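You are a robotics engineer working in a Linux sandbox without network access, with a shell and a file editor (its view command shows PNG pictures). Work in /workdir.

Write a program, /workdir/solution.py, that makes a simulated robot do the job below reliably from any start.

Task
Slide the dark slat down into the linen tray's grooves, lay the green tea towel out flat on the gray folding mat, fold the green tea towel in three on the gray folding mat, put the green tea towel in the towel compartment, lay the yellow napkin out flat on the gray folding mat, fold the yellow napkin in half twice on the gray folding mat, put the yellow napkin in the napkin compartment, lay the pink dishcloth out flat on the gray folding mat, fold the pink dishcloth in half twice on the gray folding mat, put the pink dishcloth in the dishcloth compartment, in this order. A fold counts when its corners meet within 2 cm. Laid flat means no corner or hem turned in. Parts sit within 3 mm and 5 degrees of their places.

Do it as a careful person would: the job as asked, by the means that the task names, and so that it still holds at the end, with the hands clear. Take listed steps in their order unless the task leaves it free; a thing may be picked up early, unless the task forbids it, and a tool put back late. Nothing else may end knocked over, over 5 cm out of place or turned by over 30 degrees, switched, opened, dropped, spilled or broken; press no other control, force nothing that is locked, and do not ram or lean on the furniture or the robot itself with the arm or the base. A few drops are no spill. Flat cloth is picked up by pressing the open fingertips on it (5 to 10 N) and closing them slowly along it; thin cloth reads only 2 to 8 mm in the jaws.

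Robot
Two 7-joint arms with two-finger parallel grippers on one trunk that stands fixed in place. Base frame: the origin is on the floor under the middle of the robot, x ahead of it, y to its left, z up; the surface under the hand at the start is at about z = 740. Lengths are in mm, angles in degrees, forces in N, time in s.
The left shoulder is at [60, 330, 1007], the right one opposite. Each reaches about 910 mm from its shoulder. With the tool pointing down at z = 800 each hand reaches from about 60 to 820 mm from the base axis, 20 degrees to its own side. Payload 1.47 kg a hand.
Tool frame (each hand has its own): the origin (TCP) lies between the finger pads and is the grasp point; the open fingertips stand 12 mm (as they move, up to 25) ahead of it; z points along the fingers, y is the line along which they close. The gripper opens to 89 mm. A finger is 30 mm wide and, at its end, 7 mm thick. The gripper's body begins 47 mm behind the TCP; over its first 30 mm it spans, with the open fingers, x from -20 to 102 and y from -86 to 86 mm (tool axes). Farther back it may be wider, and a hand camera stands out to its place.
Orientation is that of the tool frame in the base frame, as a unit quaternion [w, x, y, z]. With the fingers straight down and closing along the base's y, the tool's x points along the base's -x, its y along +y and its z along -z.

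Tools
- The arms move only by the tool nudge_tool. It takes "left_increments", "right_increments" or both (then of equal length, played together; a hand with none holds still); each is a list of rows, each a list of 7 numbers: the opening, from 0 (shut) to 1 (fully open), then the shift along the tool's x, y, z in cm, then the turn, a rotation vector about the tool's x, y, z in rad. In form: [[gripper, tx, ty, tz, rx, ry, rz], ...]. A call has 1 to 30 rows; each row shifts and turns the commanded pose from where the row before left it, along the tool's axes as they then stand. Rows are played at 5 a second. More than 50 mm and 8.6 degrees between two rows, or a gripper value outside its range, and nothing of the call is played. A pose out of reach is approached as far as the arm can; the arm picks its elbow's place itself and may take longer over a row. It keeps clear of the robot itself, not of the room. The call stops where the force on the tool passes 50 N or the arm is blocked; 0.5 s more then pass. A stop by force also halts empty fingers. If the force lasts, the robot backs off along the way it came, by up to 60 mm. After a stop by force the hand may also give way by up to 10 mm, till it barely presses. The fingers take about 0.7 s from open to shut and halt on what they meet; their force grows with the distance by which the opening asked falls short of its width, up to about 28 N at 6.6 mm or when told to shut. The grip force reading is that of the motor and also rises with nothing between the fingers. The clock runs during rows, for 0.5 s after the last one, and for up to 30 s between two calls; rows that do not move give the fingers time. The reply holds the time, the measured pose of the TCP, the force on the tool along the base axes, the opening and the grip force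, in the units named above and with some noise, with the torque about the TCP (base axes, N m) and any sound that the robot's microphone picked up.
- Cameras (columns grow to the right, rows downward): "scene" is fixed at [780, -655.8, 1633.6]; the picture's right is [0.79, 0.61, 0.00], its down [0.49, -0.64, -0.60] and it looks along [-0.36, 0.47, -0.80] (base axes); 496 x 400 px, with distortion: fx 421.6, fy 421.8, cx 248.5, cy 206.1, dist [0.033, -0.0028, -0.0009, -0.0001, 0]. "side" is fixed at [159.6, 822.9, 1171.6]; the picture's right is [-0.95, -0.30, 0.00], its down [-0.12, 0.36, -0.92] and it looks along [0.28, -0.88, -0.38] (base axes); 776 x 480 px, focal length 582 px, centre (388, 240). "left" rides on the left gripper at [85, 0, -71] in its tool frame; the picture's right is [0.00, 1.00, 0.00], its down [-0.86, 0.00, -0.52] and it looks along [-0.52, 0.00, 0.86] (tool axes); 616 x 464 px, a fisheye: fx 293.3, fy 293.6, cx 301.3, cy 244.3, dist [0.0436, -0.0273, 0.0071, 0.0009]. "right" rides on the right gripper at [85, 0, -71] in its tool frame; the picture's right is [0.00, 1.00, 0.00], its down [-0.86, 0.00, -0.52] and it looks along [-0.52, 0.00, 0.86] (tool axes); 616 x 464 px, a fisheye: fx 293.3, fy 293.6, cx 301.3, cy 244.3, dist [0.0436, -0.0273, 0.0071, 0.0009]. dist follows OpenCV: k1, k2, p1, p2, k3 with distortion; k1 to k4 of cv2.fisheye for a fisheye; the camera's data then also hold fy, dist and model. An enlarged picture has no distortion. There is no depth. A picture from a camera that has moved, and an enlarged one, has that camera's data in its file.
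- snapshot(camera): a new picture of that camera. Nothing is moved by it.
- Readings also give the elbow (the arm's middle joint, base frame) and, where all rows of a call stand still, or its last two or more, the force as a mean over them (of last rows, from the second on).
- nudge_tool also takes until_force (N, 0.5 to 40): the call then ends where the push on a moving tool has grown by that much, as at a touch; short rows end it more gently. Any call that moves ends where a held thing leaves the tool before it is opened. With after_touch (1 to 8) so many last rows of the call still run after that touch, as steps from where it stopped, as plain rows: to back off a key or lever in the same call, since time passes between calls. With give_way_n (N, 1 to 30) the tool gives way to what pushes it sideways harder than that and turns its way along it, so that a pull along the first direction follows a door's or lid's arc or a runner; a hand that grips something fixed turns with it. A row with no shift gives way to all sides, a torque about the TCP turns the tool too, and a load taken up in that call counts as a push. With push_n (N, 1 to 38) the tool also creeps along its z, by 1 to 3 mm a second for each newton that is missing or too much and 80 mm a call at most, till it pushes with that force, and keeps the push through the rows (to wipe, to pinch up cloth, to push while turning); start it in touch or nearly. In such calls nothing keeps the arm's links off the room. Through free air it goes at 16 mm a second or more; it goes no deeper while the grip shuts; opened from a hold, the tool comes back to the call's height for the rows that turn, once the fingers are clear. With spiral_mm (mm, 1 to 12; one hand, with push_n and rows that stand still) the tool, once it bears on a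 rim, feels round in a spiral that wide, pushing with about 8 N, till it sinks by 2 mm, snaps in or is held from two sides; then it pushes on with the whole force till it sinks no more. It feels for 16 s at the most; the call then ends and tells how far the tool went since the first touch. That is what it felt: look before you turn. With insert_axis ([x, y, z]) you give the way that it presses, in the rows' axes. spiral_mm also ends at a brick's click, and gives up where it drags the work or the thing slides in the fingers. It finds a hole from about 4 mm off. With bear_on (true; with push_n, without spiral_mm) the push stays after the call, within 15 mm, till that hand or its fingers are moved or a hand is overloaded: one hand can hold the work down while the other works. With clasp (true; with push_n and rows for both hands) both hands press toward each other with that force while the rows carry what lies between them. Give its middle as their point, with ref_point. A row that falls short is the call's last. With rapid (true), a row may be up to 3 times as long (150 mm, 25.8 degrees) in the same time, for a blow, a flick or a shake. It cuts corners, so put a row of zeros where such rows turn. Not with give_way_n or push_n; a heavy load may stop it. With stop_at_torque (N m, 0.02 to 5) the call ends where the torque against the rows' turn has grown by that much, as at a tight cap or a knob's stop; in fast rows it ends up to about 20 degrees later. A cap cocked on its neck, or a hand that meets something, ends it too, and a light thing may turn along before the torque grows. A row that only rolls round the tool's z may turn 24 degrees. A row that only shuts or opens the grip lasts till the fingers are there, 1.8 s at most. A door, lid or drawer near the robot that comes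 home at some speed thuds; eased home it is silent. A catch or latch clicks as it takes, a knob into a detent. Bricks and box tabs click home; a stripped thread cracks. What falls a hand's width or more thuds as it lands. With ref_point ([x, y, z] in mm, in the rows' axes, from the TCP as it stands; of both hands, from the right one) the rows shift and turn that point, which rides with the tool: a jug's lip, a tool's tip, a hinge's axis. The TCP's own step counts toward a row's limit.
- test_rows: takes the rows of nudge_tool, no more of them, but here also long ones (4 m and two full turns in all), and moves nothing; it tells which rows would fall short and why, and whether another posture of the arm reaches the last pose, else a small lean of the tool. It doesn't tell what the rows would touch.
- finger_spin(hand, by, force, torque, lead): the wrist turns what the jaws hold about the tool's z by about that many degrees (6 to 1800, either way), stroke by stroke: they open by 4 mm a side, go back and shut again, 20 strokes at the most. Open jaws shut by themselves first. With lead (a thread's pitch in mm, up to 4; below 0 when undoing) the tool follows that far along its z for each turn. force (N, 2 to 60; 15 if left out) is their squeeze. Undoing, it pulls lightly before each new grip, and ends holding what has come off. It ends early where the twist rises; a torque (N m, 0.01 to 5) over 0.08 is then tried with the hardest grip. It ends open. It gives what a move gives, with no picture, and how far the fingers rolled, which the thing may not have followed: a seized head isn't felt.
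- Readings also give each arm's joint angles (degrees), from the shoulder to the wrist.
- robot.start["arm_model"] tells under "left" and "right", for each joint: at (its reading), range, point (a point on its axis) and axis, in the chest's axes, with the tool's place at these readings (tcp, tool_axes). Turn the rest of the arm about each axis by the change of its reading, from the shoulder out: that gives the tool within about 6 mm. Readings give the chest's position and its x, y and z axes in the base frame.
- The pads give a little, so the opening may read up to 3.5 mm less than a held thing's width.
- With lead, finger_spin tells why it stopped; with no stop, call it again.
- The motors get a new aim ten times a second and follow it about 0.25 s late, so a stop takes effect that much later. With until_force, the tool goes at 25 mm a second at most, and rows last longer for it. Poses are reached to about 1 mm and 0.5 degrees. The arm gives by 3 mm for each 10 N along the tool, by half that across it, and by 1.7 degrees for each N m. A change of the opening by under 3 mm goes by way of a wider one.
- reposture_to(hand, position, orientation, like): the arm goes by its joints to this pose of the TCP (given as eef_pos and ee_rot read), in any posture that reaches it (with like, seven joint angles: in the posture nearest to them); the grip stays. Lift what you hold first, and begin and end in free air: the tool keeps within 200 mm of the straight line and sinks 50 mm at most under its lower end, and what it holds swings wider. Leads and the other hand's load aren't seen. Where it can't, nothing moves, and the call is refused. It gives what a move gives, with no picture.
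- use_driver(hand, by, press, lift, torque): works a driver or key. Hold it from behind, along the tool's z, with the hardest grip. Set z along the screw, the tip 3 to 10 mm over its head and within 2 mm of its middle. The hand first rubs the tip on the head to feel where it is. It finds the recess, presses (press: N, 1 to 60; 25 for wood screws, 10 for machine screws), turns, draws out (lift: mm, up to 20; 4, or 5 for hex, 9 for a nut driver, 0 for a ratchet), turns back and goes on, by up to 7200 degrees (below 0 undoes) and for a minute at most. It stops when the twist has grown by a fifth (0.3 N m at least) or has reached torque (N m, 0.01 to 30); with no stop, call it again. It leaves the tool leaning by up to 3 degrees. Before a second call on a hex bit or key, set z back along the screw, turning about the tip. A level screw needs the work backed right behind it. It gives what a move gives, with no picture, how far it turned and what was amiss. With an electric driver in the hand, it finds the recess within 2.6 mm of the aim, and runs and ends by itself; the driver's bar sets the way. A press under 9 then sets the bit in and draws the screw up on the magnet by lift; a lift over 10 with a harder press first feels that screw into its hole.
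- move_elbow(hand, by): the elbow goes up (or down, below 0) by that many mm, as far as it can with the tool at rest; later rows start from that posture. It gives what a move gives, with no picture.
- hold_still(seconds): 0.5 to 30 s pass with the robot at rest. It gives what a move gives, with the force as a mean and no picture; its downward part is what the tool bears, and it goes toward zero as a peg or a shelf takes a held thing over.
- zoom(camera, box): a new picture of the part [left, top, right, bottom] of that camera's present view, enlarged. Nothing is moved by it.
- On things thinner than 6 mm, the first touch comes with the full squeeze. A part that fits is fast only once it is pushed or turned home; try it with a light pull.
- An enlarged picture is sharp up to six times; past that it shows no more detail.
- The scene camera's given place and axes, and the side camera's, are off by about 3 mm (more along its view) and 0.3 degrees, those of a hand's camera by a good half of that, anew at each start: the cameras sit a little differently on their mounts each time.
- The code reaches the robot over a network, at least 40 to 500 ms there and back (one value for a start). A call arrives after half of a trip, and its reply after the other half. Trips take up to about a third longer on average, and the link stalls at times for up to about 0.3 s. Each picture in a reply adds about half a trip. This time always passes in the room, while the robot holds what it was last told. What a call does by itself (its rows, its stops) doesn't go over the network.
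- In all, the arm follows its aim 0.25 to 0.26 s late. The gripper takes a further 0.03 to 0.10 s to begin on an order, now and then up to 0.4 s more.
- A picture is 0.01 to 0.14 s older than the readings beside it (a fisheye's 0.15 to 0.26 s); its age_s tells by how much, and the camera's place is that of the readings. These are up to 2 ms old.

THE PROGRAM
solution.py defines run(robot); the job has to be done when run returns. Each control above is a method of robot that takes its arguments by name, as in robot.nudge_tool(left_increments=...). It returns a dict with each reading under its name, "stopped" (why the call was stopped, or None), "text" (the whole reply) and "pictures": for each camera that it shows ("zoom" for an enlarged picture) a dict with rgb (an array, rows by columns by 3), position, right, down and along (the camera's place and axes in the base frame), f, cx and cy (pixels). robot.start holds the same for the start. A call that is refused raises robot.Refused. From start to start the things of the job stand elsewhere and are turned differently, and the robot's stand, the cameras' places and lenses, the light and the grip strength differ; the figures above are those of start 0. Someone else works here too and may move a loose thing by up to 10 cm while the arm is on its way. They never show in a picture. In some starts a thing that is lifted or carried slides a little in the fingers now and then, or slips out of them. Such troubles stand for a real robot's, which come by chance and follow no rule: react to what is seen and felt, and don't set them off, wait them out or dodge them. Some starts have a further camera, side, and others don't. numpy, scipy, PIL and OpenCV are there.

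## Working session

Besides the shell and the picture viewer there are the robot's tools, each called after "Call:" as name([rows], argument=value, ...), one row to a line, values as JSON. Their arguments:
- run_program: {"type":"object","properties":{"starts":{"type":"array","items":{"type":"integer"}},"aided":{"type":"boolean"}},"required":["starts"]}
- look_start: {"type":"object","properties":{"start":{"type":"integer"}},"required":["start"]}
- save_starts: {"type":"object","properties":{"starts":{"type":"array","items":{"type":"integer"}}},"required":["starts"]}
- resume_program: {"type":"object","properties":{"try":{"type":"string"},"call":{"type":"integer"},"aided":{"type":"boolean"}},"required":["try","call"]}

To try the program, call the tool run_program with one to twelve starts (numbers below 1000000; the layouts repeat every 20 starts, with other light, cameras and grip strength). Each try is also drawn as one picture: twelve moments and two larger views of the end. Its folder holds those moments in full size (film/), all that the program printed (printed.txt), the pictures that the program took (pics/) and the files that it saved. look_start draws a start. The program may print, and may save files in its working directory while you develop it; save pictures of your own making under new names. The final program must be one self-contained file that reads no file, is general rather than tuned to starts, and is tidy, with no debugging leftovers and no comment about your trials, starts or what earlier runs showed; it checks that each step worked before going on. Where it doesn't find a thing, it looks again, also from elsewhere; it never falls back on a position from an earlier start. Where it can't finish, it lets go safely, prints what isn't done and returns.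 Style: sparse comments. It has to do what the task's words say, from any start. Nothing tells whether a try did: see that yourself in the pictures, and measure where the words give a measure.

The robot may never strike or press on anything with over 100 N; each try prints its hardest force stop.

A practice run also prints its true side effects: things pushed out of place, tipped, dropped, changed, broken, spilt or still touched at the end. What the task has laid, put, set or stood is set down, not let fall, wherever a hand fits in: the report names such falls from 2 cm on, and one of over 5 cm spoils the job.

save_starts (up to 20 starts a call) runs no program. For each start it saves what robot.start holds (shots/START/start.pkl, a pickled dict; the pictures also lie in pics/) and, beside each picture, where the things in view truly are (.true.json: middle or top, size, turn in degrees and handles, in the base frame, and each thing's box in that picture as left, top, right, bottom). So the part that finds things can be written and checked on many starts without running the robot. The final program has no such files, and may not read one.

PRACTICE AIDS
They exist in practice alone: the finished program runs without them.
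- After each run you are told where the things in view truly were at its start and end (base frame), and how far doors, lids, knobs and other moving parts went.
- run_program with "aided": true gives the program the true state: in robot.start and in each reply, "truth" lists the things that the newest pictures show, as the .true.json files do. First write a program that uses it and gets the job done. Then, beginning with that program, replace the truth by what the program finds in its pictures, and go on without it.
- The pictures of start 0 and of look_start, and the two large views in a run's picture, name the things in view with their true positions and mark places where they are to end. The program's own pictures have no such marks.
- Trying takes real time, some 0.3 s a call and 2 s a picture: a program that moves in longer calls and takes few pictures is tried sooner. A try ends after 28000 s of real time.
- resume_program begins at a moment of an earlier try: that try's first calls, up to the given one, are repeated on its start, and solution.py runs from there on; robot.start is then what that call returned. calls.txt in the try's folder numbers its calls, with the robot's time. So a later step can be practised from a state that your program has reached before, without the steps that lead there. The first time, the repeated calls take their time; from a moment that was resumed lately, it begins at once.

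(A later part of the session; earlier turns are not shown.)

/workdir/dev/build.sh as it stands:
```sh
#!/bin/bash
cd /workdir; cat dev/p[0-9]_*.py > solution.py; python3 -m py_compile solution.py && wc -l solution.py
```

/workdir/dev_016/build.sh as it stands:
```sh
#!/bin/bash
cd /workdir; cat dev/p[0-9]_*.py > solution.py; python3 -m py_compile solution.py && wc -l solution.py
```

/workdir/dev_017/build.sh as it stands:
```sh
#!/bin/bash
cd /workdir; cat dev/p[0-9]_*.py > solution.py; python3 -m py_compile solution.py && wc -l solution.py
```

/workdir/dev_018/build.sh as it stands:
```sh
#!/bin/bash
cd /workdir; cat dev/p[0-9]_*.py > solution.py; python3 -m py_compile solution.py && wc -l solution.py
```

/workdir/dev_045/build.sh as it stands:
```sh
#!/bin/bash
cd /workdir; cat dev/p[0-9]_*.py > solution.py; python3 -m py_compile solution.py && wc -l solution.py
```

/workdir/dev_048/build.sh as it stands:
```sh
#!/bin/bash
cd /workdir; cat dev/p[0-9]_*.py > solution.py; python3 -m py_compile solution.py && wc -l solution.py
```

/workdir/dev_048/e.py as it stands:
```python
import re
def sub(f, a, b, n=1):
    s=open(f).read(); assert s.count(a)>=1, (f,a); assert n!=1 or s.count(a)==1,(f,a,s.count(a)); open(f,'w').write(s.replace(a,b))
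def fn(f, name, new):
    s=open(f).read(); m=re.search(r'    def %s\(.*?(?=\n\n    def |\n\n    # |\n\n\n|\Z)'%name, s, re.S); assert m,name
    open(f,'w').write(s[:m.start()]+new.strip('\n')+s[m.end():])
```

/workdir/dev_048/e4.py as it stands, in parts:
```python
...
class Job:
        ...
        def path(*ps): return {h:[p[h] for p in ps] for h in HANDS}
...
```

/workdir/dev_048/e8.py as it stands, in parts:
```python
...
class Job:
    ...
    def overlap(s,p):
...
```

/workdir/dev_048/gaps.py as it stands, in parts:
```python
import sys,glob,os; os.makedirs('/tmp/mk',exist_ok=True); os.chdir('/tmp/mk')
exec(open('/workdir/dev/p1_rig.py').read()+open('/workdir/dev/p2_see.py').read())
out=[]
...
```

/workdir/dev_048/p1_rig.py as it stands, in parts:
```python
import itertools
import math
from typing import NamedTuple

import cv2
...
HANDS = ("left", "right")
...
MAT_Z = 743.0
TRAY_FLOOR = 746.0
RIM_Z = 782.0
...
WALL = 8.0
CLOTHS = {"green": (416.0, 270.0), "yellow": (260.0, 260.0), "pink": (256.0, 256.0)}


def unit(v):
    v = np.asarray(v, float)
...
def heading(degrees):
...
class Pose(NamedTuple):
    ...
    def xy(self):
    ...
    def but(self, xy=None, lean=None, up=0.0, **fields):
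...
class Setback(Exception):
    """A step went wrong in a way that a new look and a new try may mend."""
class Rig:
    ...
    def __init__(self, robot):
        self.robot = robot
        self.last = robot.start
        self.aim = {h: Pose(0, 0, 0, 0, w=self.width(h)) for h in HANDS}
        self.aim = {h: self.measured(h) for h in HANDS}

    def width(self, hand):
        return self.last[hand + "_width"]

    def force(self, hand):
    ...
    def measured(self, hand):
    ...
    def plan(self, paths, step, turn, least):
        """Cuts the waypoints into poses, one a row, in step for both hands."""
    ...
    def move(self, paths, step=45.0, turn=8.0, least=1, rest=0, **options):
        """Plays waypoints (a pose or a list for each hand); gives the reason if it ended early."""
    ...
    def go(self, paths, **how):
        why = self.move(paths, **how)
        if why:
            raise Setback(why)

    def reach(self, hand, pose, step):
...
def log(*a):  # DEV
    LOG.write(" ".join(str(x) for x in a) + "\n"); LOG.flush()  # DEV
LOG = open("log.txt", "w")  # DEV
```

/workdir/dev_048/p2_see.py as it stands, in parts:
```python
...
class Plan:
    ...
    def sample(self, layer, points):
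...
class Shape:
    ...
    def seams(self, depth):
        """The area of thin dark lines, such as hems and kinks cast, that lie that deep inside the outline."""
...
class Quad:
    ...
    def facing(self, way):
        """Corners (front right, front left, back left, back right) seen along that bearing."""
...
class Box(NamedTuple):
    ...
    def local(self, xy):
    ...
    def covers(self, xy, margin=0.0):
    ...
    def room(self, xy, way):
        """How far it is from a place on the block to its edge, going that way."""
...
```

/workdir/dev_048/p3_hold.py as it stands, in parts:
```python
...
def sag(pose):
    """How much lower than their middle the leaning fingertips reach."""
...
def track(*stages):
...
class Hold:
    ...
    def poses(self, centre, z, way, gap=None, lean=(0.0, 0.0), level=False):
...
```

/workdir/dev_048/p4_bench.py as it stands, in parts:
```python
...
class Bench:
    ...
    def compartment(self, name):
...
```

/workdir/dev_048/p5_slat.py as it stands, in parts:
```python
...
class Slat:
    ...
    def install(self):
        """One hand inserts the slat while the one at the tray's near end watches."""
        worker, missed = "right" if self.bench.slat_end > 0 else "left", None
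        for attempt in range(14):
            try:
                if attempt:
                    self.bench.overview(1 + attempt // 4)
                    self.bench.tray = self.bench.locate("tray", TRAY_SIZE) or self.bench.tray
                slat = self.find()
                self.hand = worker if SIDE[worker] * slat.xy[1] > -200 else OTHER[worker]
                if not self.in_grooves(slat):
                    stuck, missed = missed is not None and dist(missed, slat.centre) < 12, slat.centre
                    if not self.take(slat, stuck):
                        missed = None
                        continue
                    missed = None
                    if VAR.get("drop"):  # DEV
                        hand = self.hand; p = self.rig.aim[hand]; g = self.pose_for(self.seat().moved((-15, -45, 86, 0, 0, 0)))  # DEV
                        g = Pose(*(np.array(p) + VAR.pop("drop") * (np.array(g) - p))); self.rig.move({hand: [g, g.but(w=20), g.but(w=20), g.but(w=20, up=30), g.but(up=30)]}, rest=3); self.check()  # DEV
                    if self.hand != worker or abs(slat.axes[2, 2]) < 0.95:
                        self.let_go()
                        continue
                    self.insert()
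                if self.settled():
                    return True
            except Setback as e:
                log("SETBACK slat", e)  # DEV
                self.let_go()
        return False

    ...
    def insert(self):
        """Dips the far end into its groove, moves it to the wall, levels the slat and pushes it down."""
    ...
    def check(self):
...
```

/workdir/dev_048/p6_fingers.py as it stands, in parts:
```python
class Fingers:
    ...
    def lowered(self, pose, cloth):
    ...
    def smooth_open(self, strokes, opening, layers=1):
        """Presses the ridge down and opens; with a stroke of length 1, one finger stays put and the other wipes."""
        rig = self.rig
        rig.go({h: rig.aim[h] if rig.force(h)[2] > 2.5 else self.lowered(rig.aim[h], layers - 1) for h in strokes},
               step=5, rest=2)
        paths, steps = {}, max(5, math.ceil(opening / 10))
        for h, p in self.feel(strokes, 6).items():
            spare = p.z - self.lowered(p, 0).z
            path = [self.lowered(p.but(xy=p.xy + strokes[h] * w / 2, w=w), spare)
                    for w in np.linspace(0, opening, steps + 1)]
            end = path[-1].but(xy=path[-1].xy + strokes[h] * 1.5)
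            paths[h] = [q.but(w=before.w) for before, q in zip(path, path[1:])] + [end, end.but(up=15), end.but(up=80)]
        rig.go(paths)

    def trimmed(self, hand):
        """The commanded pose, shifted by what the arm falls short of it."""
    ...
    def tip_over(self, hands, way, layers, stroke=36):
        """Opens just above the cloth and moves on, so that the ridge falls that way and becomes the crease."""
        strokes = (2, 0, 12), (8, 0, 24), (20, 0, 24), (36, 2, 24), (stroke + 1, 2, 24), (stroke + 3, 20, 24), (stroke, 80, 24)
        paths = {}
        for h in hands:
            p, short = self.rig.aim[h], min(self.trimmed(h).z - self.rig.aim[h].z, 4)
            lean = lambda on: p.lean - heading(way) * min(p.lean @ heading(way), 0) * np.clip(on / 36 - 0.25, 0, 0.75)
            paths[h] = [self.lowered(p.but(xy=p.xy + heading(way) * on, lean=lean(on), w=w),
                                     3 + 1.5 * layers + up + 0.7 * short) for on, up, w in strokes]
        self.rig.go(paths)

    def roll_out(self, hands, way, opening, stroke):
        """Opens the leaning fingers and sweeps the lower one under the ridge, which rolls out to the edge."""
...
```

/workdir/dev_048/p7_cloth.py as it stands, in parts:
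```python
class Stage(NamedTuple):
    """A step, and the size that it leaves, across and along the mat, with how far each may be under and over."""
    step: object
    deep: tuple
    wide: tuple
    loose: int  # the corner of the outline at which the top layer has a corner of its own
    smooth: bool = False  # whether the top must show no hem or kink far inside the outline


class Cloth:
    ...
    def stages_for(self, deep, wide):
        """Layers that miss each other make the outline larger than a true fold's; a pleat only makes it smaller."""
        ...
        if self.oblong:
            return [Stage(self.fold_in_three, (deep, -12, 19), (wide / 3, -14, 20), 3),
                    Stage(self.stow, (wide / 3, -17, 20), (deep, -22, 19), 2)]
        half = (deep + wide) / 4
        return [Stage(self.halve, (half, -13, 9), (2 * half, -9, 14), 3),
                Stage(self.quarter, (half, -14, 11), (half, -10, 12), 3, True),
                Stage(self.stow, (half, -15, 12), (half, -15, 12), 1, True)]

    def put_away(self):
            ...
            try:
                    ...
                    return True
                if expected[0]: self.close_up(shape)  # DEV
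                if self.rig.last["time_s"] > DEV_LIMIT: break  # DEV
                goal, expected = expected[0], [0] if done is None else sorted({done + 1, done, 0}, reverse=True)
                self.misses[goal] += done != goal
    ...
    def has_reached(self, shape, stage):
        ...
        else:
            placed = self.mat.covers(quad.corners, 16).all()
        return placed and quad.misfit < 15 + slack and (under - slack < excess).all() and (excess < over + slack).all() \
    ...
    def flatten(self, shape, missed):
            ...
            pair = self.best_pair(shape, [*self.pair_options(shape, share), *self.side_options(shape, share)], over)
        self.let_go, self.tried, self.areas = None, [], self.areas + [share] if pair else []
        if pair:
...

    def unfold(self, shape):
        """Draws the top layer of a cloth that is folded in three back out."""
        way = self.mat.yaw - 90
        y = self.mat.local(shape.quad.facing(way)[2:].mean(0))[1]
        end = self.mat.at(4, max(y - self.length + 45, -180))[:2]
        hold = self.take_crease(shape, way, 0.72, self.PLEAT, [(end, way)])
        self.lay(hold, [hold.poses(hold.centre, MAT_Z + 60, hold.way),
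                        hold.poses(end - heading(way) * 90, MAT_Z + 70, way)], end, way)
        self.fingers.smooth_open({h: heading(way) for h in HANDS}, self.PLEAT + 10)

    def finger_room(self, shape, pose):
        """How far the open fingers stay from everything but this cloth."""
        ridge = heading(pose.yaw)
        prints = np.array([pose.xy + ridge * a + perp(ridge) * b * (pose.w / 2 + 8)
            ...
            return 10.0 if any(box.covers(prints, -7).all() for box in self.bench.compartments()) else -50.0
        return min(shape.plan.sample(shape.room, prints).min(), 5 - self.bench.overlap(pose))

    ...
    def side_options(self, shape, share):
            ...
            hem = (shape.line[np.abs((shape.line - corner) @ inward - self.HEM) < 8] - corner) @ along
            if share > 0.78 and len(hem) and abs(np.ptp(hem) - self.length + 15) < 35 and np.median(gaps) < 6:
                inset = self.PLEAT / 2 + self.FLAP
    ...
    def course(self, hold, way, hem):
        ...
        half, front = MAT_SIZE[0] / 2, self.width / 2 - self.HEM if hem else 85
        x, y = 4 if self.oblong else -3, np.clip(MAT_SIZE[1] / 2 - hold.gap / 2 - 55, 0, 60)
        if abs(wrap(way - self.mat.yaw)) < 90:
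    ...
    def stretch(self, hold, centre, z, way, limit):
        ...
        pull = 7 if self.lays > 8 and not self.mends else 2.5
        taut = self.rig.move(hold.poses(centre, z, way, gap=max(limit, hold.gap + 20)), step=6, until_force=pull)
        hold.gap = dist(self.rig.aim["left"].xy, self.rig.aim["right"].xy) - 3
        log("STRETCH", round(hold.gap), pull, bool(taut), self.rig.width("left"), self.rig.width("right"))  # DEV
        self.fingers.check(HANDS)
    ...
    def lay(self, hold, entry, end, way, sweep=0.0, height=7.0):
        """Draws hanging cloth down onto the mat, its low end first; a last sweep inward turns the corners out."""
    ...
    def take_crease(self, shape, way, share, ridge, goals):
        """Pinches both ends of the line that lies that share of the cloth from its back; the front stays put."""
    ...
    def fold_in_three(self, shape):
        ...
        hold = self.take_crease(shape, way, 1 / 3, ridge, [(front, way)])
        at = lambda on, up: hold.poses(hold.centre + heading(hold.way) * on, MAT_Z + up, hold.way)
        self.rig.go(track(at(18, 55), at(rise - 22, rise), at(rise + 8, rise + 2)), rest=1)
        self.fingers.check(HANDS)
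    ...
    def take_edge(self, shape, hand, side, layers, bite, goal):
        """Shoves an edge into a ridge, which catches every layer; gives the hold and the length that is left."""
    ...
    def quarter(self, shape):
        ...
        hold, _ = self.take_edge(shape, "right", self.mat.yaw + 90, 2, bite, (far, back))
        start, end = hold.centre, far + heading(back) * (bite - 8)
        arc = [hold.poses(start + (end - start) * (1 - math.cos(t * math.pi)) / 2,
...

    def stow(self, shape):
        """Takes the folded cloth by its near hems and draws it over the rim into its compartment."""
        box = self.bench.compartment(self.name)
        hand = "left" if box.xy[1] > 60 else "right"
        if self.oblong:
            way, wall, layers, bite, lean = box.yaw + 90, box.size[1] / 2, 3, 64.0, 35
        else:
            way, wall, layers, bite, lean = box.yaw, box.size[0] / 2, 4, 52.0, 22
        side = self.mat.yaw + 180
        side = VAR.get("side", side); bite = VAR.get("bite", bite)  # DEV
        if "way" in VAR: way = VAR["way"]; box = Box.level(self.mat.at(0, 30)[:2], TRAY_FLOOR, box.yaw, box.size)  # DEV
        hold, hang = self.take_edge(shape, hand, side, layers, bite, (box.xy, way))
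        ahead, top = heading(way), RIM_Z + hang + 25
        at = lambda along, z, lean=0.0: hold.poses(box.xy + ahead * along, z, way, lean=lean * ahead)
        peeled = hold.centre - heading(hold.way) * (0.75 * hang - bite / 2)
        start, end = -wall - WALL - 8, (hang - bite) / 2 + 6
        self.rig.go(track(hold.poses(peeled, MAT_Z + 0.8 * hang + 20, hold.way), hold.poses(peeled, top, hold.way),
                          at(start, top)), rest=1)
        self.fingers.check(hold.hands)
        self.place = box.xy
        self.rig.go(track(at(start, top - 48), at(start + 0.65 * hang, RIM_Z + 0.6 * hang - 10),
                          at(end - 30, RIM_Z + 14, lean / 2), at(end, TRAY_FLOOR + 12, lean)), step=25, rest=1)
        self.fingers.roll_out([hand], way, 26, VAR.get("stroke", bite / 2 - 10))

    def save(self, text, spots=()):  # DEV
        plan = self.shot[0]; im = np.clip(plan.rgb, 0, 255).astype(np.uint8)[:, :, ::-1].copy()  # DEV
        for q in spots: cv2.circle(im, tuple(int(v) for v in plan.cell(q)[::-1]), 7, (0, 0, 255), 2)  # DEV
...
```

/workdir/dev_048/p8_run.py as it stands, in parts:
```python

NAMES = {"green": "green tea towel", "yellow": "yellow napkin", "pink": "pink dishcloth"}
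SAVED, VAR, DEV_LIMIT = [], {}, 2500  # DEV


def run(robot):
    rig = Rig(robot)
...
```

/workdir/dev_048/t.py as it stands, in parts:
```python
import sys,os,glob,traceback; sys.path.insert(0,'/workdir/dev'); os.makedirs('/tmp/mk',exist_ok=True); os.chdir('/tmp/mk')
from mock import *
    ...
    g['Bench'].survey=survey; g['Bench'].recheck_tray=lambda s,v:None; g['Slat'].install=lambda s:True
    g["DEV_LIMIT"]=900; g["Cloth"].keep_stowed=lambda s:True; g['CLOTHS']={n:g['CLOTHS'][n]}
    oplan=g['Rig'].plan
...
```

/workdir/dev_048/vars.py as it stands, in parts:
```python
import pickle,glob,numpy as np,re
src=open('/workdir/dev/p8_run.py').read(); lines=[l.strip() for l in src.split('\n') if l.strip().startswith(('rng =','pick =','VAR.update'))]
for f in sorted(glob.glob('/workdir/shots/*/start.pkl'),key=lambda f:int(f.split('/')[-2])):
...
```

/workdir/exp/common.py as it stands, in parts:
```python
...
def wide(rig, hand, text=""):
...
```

```bash
cd /workdir/dev; cat > /tmp/ed1.py <<'EOF'
import sys; sys.path.insert(0,'/workdir/dev')
from e import *
f='p7_cloth.py'
sub(f,"far + heading(back) * (bite - 8)","far + heading(back) * (bite + 7)")
sub(f,"""    loose: int  # the corner""","""    bent: float  # how far the outline may stray from four straight sides
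    loose: int  # the corner""")
sub(f,"""(deep, -12, 19), (wide / 3, -14, 20), 3),""","""(deep, -12, 19), (wide / 3, -14, 20), 15, 3),""")
sub(f,"""(wide / 3, -17, 20), (deep, -22, 19), 2)]""","""(wide / 3, -17, 20), (deep, -22, 19), 15, 2)]""")
sub(f,"""(half, -13, 9), (2 * half, -9, 14), 3),""","""(half, -20, 9), (2 * half, -9, 15), 18, 3),""")
sub(f,"""(half, -14, 11), (half, -10, 12), 3, True),""","""(half, -21, 11), (half, -10, 12), 17, 3, True),""")
sub(f,"""(half, -15, 12), (half, -15, 12), 1, True)]""","""(half, -24, 12), (half, -24, 12), 24, 1, True)]""")
sub(f,"placed = self.mat.covers(quad.corners, 16).all()","placed = self.mat.covers(quad.corners, 24).all()")
sub(f,"""        return placed and quad.misfit < 15 + slack and (under - slack < excess).all() and (excess < over + slack).all() \\
            and not (goal.smooth and shape.seams(19 + slack) > 70)""",
"""        sized = (under - slack < excess).all() and (excess < over + slack).all()
        return placed and sized and quad.misfit < goal.bent + slack and not (goal.smooth and shape.seams(19 + slack) > 70)""")
sub(f,"x, y = 4 if self.oblong else -3,","x, y = 7 if self.oblong else 0,")
sub(f,"""        at = lambda on, up: hold.poses(hold.centre + heading(hold.way) * on, MAT_Z + up, hold.way)
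""","""        ahead = heading(hold.way) + heading(self.mat.yaw) * 1.5 / rise
        at = lambda on, up: hold.poses(hold.centre + ahead * on, MAT_Z + up, hold.way)
""")
sub(f,"self.areas + [share] if pair else []","self.areas + [share] if pair and not over else []")
sub(f,"if share > 0.78 and len(hem)","if share > 0.74 and len(hem)")
fn(f,"unfold",'''
    def unfold(self, shape):
        """Draws the top layer of a cloth that is folded in three back out; a last sweep back turns the hem out."""
        way, sweep, opening = self.mat.yaw - 90, 18.0, self.PLEAT + 10
        ahead, y = heading(way), self.mat.local(shape.quad.facing(way)[2:].mean(0))[1]
        end = self.mat.at(7, max(y - self.length + 45, -180))[:2]
        hold = self.take_crease(shape, way, 0.76, self.PLEAT, [(end, way)])
        entry = hold.poses(hold.centre, MAT_Z + 60, hold.way), hold.poses(end - ahead * 90, MAT_Z + 70, way)
        self.lay(hold, entry, end, way, height=30)
        back = hold.poses(end - ahead * sweep, MAT_Z + 6, way, level=True)
        self.rig.go({h: p.but(up=sag(p)) for h, p in back.items()}, step=7)
        self.fingers.smooth_open({h: ahead * (1 + 2 * sweep / opening) for h in HANDS}, opening)
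''')
sub(f,"""        return min(shape.plan.sample(shape.room, prints).min(), 5 - self.bench.overlap(pose))""",
"""        room = shape.plan.sample(shape.room, prints)
        if (room[~self.bench.tray.covers(prints, 30)] < 4).any():
            return -30.0
        return min(room.min(), 5 - self.bench.overlap(pose))""")
fn(f,"stow",'''
    def stow(self, shape):
        """Takes the folded cloth by an edge that all layers reach and draws it over the rim into its compartment."""
        box, sides, lean = self.bench.compartment(self.name), self.sides(shape), 35.0
        hand = "left" if box.xy[1] > 60 else "right"
        if self.oblong:
            way, wall, layers = box.yaw + 90, box.size[1] / 2, 3
            side, bite = 180, float(np.clip(48 + sides[:2].mean() - self.width, 48, 60))
        else:
            way, wall, layers = box.yaw, box.size[0] / 2, 4
            flush = sides[2:].mean() < self.stages[1].wide[0] + 7
            side, bite, loose = (-90, 52.0, 0) if flush else (180, 50.0, 1)
            self.stages[2] = self.stages[2]._replace(loose=loose)
        hold, hang = self.take_edge(shape, hand, self.mat.yaw + side, layers, bite, (box.xy, way))
        ahead, top = heading(way), RIM_Z + hang + 25
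        at = lambda along, z, lean=0.0: hold.poses(box.xy + ahead * along, z, way, lean=lean * ahead)
        peeled = hold.centre - heading(hold.way) * (0.75 * hang - bite / 2)
        start, end = -wall - WALL - 8, (hang - bite) / 2 + 6
        self.rig.go(track(hold.poses(peeled, MAT_Z + 0.8 * hang + 20, hold.way), hold.poses(peeled, top, hold.way),
                          at(start, top)), rest=1)
        self.fingers.check(hold.hands)
        self.place = box.xy
        self.rig.go(track(at(start, top - 48), at(start + 0.65 * hang, RIM_Z + 0.6 * hang - 10),
                          at(end - 30, RIM_Z + 14, lean / 2), at(end, TRAY_FLOOR + 12, lean)), step=25, rest=1)
        self.fingers.roll_out([hand], way, 26, 12)
''')
sub(f,"""                if self.rig.last["time_s"] > DEV_LIMIT: break  # DEV
""","""                if self.rig.out_of_time():
                    break
""")
sub(f,"""        taut = self.rig.move(hold.poses(""","""        self.rig.move(hold.poses(""")
sub(f,"pull, bool(taut), self","pull, bool(self.rig.last['stopped']), self")
sub(f,"""            except Setback as e:
                log("SETBACK", e); print(round(self.rig.last["time_s"]), self.name, str(e)[:70])  # DEV
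""","""            except Setback as setback:
                log("SETBACK", setback)  # DEV
                print(f"The {NAMES[self.name]}: {setback}")
""")
f='p6_fingers.py'
sub(f,"""                raise Setback(why)
            log("PINCH\"""","""                rig.go({h: path[-1].but(up=8) for h, path in paths.items()}, rest=2)
            log("PINCH\"""")
sub(f,"""        rig.go({h: rig.aim[h] if rig.force(h)[2] > 2.5 else self.lowered(rig.aim[h], layers - 1) for h in strokes},
               step=5, rest=2)""","""        rig.go({h: rig.aim[h] if rig.force(h)[2] > 2.5 else self.lowered(rig.aim[h], layers - 1 + max(self.droop(h), -1))
                for h in strokes}, step=3, rest=2)""")
fn(f,"trimmed",'''
    def droop(self, hand):
        """How much lower the hand is than it was told to be."""
        return min(self.rig.aim[hand].z - self.rig.measured(hand).z, 4)
''')
sub(f,"p, short = self.rig.aim[h], min(self.trimmed(h).z - self.rig.aim[h].z, 4)","p, short = self.rig.aim[h], self.droop(h)")
sub(f,"""        strokes = (2, 0, 12), (8, 0, 24), (20, 0, 24), (36, 2, 24), (stroke + 1, 2, 24), (stroke + 3, 20, 24), (stroke, 80, 24)
""","""        strokes = ((2, 0, 12), (8, 0, 24), (20, 0, 24), (36, 2, 24),
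                   (stroke + 1, 2, 24), (stroke + 10, 20, 38), (stroke + 7, 80, 38))
""")
f='p5_slat.py'
s=open(f).read()
i=s.index('                    if VAR.get("drop")'); j=s.index('                    if self.hand != worker or')
open(f,'w').write(s[:i]+s[j:])
sub(f,"""            except Setback as e:
                log("SETBACK slat", e)  # DEV
""","""            except Setback as setback:
                log("SETBACK slat", setback)  # DEV
                print("The slat:", setback)
""")
f='p1_rig.py'
sub(f,"import math\n","import math\nimport time\n")
sub(f,"""(256.0, 256.0)}
""","""(256.0, 256.0)}
NAMES = {"green": "green tea towel", "yellow": "yellow napkin", "pink": "pink dishcloth"}
PATIENCE = 5000.0  # seconds after which the work is wound up
""")
sub(f,"""        self.last = robot.start
""","""        self.last, self.began = robot.start, time.monotonic()
""")
sub(f,"""    def width(self, hand):""","""    def out_of_time(self):
        log("REAL", round(time.monotonic() - self.began), round(self.last["time_s"]))  # DEV
        if self.last["time_s"] > 2000 or self.last["time_s"] > 1500 and time.monotonic() - self.began < 1600: return True  # DEV
        return time.monotonic() - self.began > PATIENCE

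    def width(self, hand):""")
f='p8_run.py'
sub(f,'''NAMES = {"green": "green tea towel", "yellow": "yellow napkin", "pink": "pink dishcloth"}
SAVED, VAR, DEV_LIMIT = [], {}, 2500  # DEV


''','')
sub('p1_rig.py','LOG = open("log.txt", "w")  # DEV','LOG, SAVED = open("log.txt", "w"), []  # DEV')
EOF
python3 /tmp/ed1.py && grep -n "VAR\|DEV_LIMIT\|trimmed" p*.py; sed -i 's/g\["DEV_LIMIT"\]=900;/g["Rig"].out_of_time=lambda s:s.last["time_s"]>900;/' t.py; cd ..; (python3 dev/t.py 0 4 & python3 dev/t.py 4 8 & python3 dev/t.py 8 12; wait) 2>&1 | cut -c1-220
```

```text
0 done  the grooves
164 done en tea towel
164 done  at the tray
== 0 green 166 6 7 ['drag', 'drag', '2.2 0 hem', 'crease', 'crease', 'edge 50', 'STOWED']
0 done  the grooves
184 done ellow napkin
184 done  at the tray
== 1 yellow 187 8 9 ['drag', '0.7 180 hem', '2.0 0 hem', 'crease', 'crease', 'edge 48', 'iron', 'edge 52', 'STOWED']
0 done  the grooves
191 done nk dishcloth
191 done  at the tray
== 2 pink 193 8 9 ['drag', '2.0 0 hem', '2.0 0 hem', 'crease', 'crease', 'edge 48', 'iron', 'edge 52', 'STOWED']
0 done  the grooves
165 done en tea towel
165 done  at the tray
== 3 green 167 6 7 ['drag', '0.5 0 diag', '2.2 0 hem', '2.1 180 hem', 'crease', 'edge 50', 'STOWED']
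0 done  the grooves
184 done ellow napkin
184 done  at the tray
== 4 yellow 187 8 9 ['drag', '1.9 180 hem', '1.9 0 hem', 'crease', 'crease', 'edge 48', 'iron', 'edge 52', 'STOWED']
0 done  the grooves
189 done nk dishcloth
189 done  at the tray
== 5 pink 191 8 9 ['drag', '0.6 180 hem', '1.9 0 hem', 'crease', 'crease', 'edge 48', 'iron', 'edge 52', 'STOWED']
0 done  the grooves
242 done en tea towel
242 done  at the tray
== 6 green 244 9 10 ['drag', 'drag', 'drag', 'drag', 'drag', '2.2 0 hem', '2.1 180 hem', 'crease', 'edge 50', 'STOWED']
0 done  the grooves
250 done ellow napkin
250 done  at the tray
== 7 yellow 253 11 12 ['drag', '0.7 180 hem', '0.6 180 hem', 'drag', 'drag', '2.0 0 hem', 'crease', 'crease', 'edge 48', 'iron', 'edge 52', 'STOWED']
0 done  the grooves
264 done nk dishcloth
264 done  at the tray
== 8 pink 267 11 12 ['drag', '2.0 0 hem', 'drag', 'drag', 'drag', '2.0 0 hem', '2.2 0 hem', 'crease', 'edge 48', 'iron', 'edge 52', 'STOWED']
0 done  the grooves
237 done en tea towel
237 done  at the tray
== 9 green 239 9 10 ['drag', '0.5 0 diag', 'drag', '0.4 0 diag', 'drag', '2.2 0 hem', '2.1 180 hem', 'crease', 'edge 50', 'STOWED']
0 done  the grooves
252 done ellow napkin
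252 done  at the tray
== 10 yellow 255 11 12 ['drag', '1.9 0 hem', '1.4 180 hem', 'drag', 'drag', '1.9 0 hem', 'crease', 'crease', 'edge 48', 'iron', 'edge 52', 'STOWED']
0 done  the grooves
261 done nk dishcloth
261 done  at the tray
== 11 pink 263 11 12 ['drag', '0.6 180 hem', 'drag', 'drag', '0.3 180 hem', '1.9 0 hem', 'crease', 'crease', 'edge 48', 'iron', 'edge 52', 'STOWED']
```

```bash
cd /workdir; bash dev/build.sh; rm -rf dev_049; cp -r dev dev_049
```

```text
1814 solution.py
```

Call:
run_program(starts=[65,66,67,68,69,70])

```text
start 65: the program ran to its end; ended at 1025 s after 531 calls; force stops 0; side effects: none; picture: runs/049_start65/film.png
truly, at the start (base frame, mm): dark slat middle [477.0, -496.0, 773.0], turned -18.0 degrees; green tea towel middle [374.0, -418.0, 758.0]; gray folding mat top [401.0, -70.0, 743.0], turned -90.0 degrees; towel compartment top [652.0, -314.0, 746.0], turned -90.0 degrees; yellow napkin middle [387.0, 293.0, 759.0]; napkin compartment top [652.0, -53.0, 746.0], turned -90.0 degrees; pink dishcloth middle [540.0, 346.0, 756.0]; dishcloth compartment top [652.0, 131.0, 746.0], turned -90.0 degrees; linen tray middle [652.0, -130.0, 761.0], turned -90.0 degrees; slat stand middle [477.0, -496.0, 751.0], turned -18.0 degrees
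truly, at the end (base frame, mm): dark slat middle [652.0, 39.0, 771.0], turned 90.0 degrees; green tea towel middle [460.0, -54.0, 746.0]; gray folding mat top [401.0, -70.0, 743.0], turned -90.0 degrees; towel compartment top [652.0, -314.0, 746.0], turned -90.0 degrees; yellow napkin middle [388.0, 293.0, 759.0]; napkin compartment top [652.0, -53.0, 746.0], turned -90.0 degrees; pink dishcloth middle [540.0, 346.0, 756.0]; dishcloth compartment top [652.0, 131.0, 746.0], turned -90.0 degrees; slat stand middle [477.0, -496.0, 751.0], turned -18.0 degrees; linen tray middle [652.0, -130.0, 761.0], turned -90.0 degrees
46 done  the grooves
Not done: folding and putting away the green tea towel
Not done: folding and putting away the yellow napkin
Not done: folding and putting away the pink dishcloth
Not done: the last look at the tray

start 66: the program ran to its end; ended at 968 s after 504 calls; force stops 0; side effects: none; picture: runs/049_start66/film.png
truly, at the start (base frame, mm): dark slat middle [486.0, -482.0, 773.0], turned 18.0 degrees; green tea towel middle [374.0, -418.0, 758.0]; gray folding mat top [401.0, -70.0, 743.0], turned -90.0 degrees; towel compartment top [652.0, -314.0, 746.0], turned -90.0 degrees; yellow napkin middle [387.0, 293.0, 759.0]; napkin compartment top [652.0, -53.0, 746.0], turned -90.0 degrees; pink dishcloth middle [540.0, 346.0, 756.0]; dishcloth compartment top [652.0, 131.0, 746.0], turned -90.0 degrees; linen tray middle [652.0, -130.0, 761.0], turned -90.0 degrees; slat stand middle [486.0, -482.0, 751.0], turned 18.0 degrees
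truly, at the end (base frame, mm): dark slat middle [653.0, 39.0, 771.0], turned 90.0 degrees; green tea towel middle [648.0, -309.0, 752.0]; gray folding mat top [401.0, -70.0, 743.0], turned -90.0 degrees; towel compartment top [652.0, -314.0, 746.0], turned -90.0 degrees; yellow napkin middle [415.0, -5.0, 745.0]; napkin compartment top [652.0, -53.0, 746.0], turned -90.0 degrees; pink dishcloth middle [541.0, 347.0, 756.0]; dishcloth compartment top [652.0, 131.0, 746.0], turned -90.0 degrees; slat stand middle [488.0, -481.0, 751.0], turned 18.0 degrees; linen tray middle [652.0, -130.0, 761.0], turned -90.0 degrees
55 done  the grooves
696 done en tea towel
Not done: folding and putting away the yellow napkin
Not done: folding and putting away the pink dishcloth
Not done: the last look at the tray

start 67: the program ran to its end; ended at 991 s after 523 calls; force stops 0; side effects: none; picture: runs/049_start67/film.png
truly, at the start (base frame, mm): dark slat middle [476.0, -466.0, 773.0], turned -8.0 degrees; green tea towel middle [374.0, -418.0, 758.0]; gray folding mat top [401.0, -70.0, 743.0], turned -90.0 degrees; towel compartment top [652.0, -314.0, 746.0], turned -90.0 degrees; yellow napkin middle [387.0, 293.0, 759.0]; napkin compartment top [652.0, -53.0, 746.0], turned -90.0 degrees; pink dishcloth middle [540.0, 346.0, 756.0]; dishcloth compartment top [652.0, 131.0, 746.0], turned -90.0 degrees; linen tray middle [652.0, -130.0, 761.0], turned -90.0 degrees; slat stand middle [476.0, -466.0, 751.0], turned -8.0 degrees
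truly, at the end (base frame, mm): dark slat middle [652.0, 40.0, 771.0], turned 90.0 degrees; green tea towel middle [650.0, -316.0, 752.0]; gray folding mat top [401.0, -70.0, 743.0], turned -90.0 degrees; towel compartment top [652.0, -314.0, 746.0], turned -90.0 degrees; yellow napkin middle [661.0, -55.0, 753.0]; napkin compartment top [652.0, -53.0, 746.0], turned -90.0 degrees; pink dishcloth middle [485.0, -30.0, 751.0]; dishcloth compartment top [652.0, 131.0, 746.0], turned -90.0 degrees; slat stand middle [477.0, -466.0, 751.0], turned -8.0 degrees; linen tray middle [652.0, -130.0, 761.0], turned -90.0 degrees
46 done  the grooves
263 done en tea towel
913 done ellow napkin
Not done: folding and putting away the pink dishcloth
Not done: the last look at the tray

start 68: the program ran to its end; ended at 990 s after 487 calls; force stops 0; side effects: none; picture: runs/049_start68/film.png
truly, at the start (base frame, mm): dark slat middle [491.0, -445.0, 773.0], turned -8.0 degrees; green tea towel middle [374.0, -418.0, 758.0]; gray folding mat top [401.0, -70.0, 743.0], turned -90.0 degrees; towel compartment top [652.0, -314.0, 746.0], turned -90.0 degrees; yellow napkin middle [387.0, 293.0, 759.0]; napkin compartment top [652.0, -53.0, 746.0], turned -90.0 degrees; pink dishcloth middle [540.0, 346.0, 756.0]; dishcloth compartment top [652.0, 131.0, 746.0], turned -90.0 degrees; linen tray middle [652.0, -130.0, 761.0], turned -90.0 degrees; slat stand middle [491.0, -445.0, 751.0], turned -8.0 degrees
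truly, at the end (base frame, mm): dark slat middle [651.0, 39.0, 771.0], turned 90.0 degrees; green tea towel middle [403.0, -79.0, 752.0]; gray folding mat top [401.0, -70.0, 743.0], turned -90.0 degrees; towel compartment top [652.0, -314.0, 746.0], turned -90.0 degrees; yellow napkin middle [386.0, 293.0, 759.0]; napkin compartment top [652.0, -53.0, 746.0], turned -90.0 degrees; pink dishcloth middle [540.0, 346.0, 756.0]; dishcloth compartment top [652.0, 131.0, 746.0], turned -90.0 degrees; slat stand middle [491.0, -445.0, 751.0], turned -8.0 degrees; linen tray middle [652.0, -130.0, 761.0], turned -90.0 degrees
46 done  the grooves
The green tea towel: the cloth slipped out
Not done: folding and putting away the green tea towel
Not done: folding and putting away the yellow napkin
Not done: folding and putting away the pink dishcloth
Not done: the last look at the tray

start 69: the program ran to its end; ended at 1035 s after 455 calls; force stops 0; side effects: none; picture: runs/049_start69/film.png
truly, at the start (base frame, mm): dark slat middle [457.0, -454.0, 773.0], turned 0.0 degrees; green tea towel middle [374.0, -418.0, 758.0]; gray folding mat top [401.0, -70.0, 743.0], turned -90.0 degrees; towel compartment top [652.0, -314.0, 746.0], turned -90.0 degrees; yellow napkin middle [387.0, 293.0, 759.0]; napkin compartment top [652.0, -53.0, 746.0], turned -90.0 degrees; pink dishcloth middle [540.0, 346.0, 756.0]; dishcloth compartment top [652.0, 131.0, 746.0], turned -90.0 degrees; linen tray middle [652.0, -130.0, 761.0], turned -90.0 degrees; slat stand middle [457.0, -454.0, 751.0], turned 0.0 degrees
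truly, at the end (base frame, mm): dark slat middle [653.0, 40.0, 771.0], turned 90.0 degrees; green tea towel middle [387.0, -21.0, 748.0]; gray folding mat top [401.0, -70.0, 743.0], turned -90.0 degrees; towel compartment top [652.0, -314.0, 746.0], turned -90.0 degrees; yellow napkin middle [387.0, 293.0, 759.0]; napkin compartment top [652.0, -53.0, 746.0], turned -90.0 degrees; pink dishcloth middle [540.0, 346.0, 755.0]; dishcloth compartment top [652.0, 131.0, 746.0], turned -90.0 degrees; slat stand middle [460.0, -454.0, 751.0], turned 0.0 degrees; linen tray middle [652.0, -130.0, 761.0], turned -90.0 degrees
98 done  the grooves
The green tea towel: the cloth slipped out
Not done: folding and putting away the green tea towel
Not done: folding and putting away the yellow napkin
Not done: folding and putting away the pink dishcloth
Not done: the last look at the tray

start 70: the program ran to its end; ended at 992 s after 525 calls; force stops 0; side effects: none; picture: runs/049_start70/film.png
truly, at the start (base frame, mm): dark slat middle [485.0, -435.0, 773.0], turned -1.0 degrees; green tea towel middle [374.0, -418.0, 758.0]; gray folding mat top [401.0, -70.0, 743.0], turned -90.0 degrees; towel compartment top [652.0, -314.0, 746.0], turned -90.0 degrees; yellow napkin middle [387.0, 293.0, 759.0]; napkin compartment top [652.0, -53.0, 746.0], turned -90.0 degrees; pink dishcloth middle [540.0, 346.0, 756.0]; dishcloth compartment top [652.0, 131.0, 746.0], turned -90.0 degrees; linen tray middle [652.0, -130.0, 761.0], turned -90.0 degrees; slat stand middle [485.0, -435.0, 751.0], turned -1.0 degrees
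truly, at the end (base frame, mm): dark slat middle [651.0, 40.0, 771.0], turned 90.0 degrees; green tea towel middle [656.0, -314.0, 751.0]; gray folding mat top [401.0, -70.0, 743.0], turned -90.0 degrees; towel compartment top [652.0, -314.0, 746.0], turned -90.0 degrees; yellow napkin middle [648.0, -57.0, 753.0]; napkin compartment top [652.0, -53.0, 746.0], turned -90.0 degrees; pink dishcloth middle [412.0, 11.0, 746.0]; dishcloth compartment top [652.0, 131.0, 746.0], turned -90.0 degrees; slat stand middle [488.0, -435.0, 751.0], turned -1.0 degrees; linen tray middle [652.0, -130.0, 761.0], turned -90.0 degrees
47 done  the grooves
The green tea towel: the cloth slipped out
508 done en tea towel
733 done ellow napkin
Not done: folding and putting away the pink dishcloth
Not done: the last look at the tray
```

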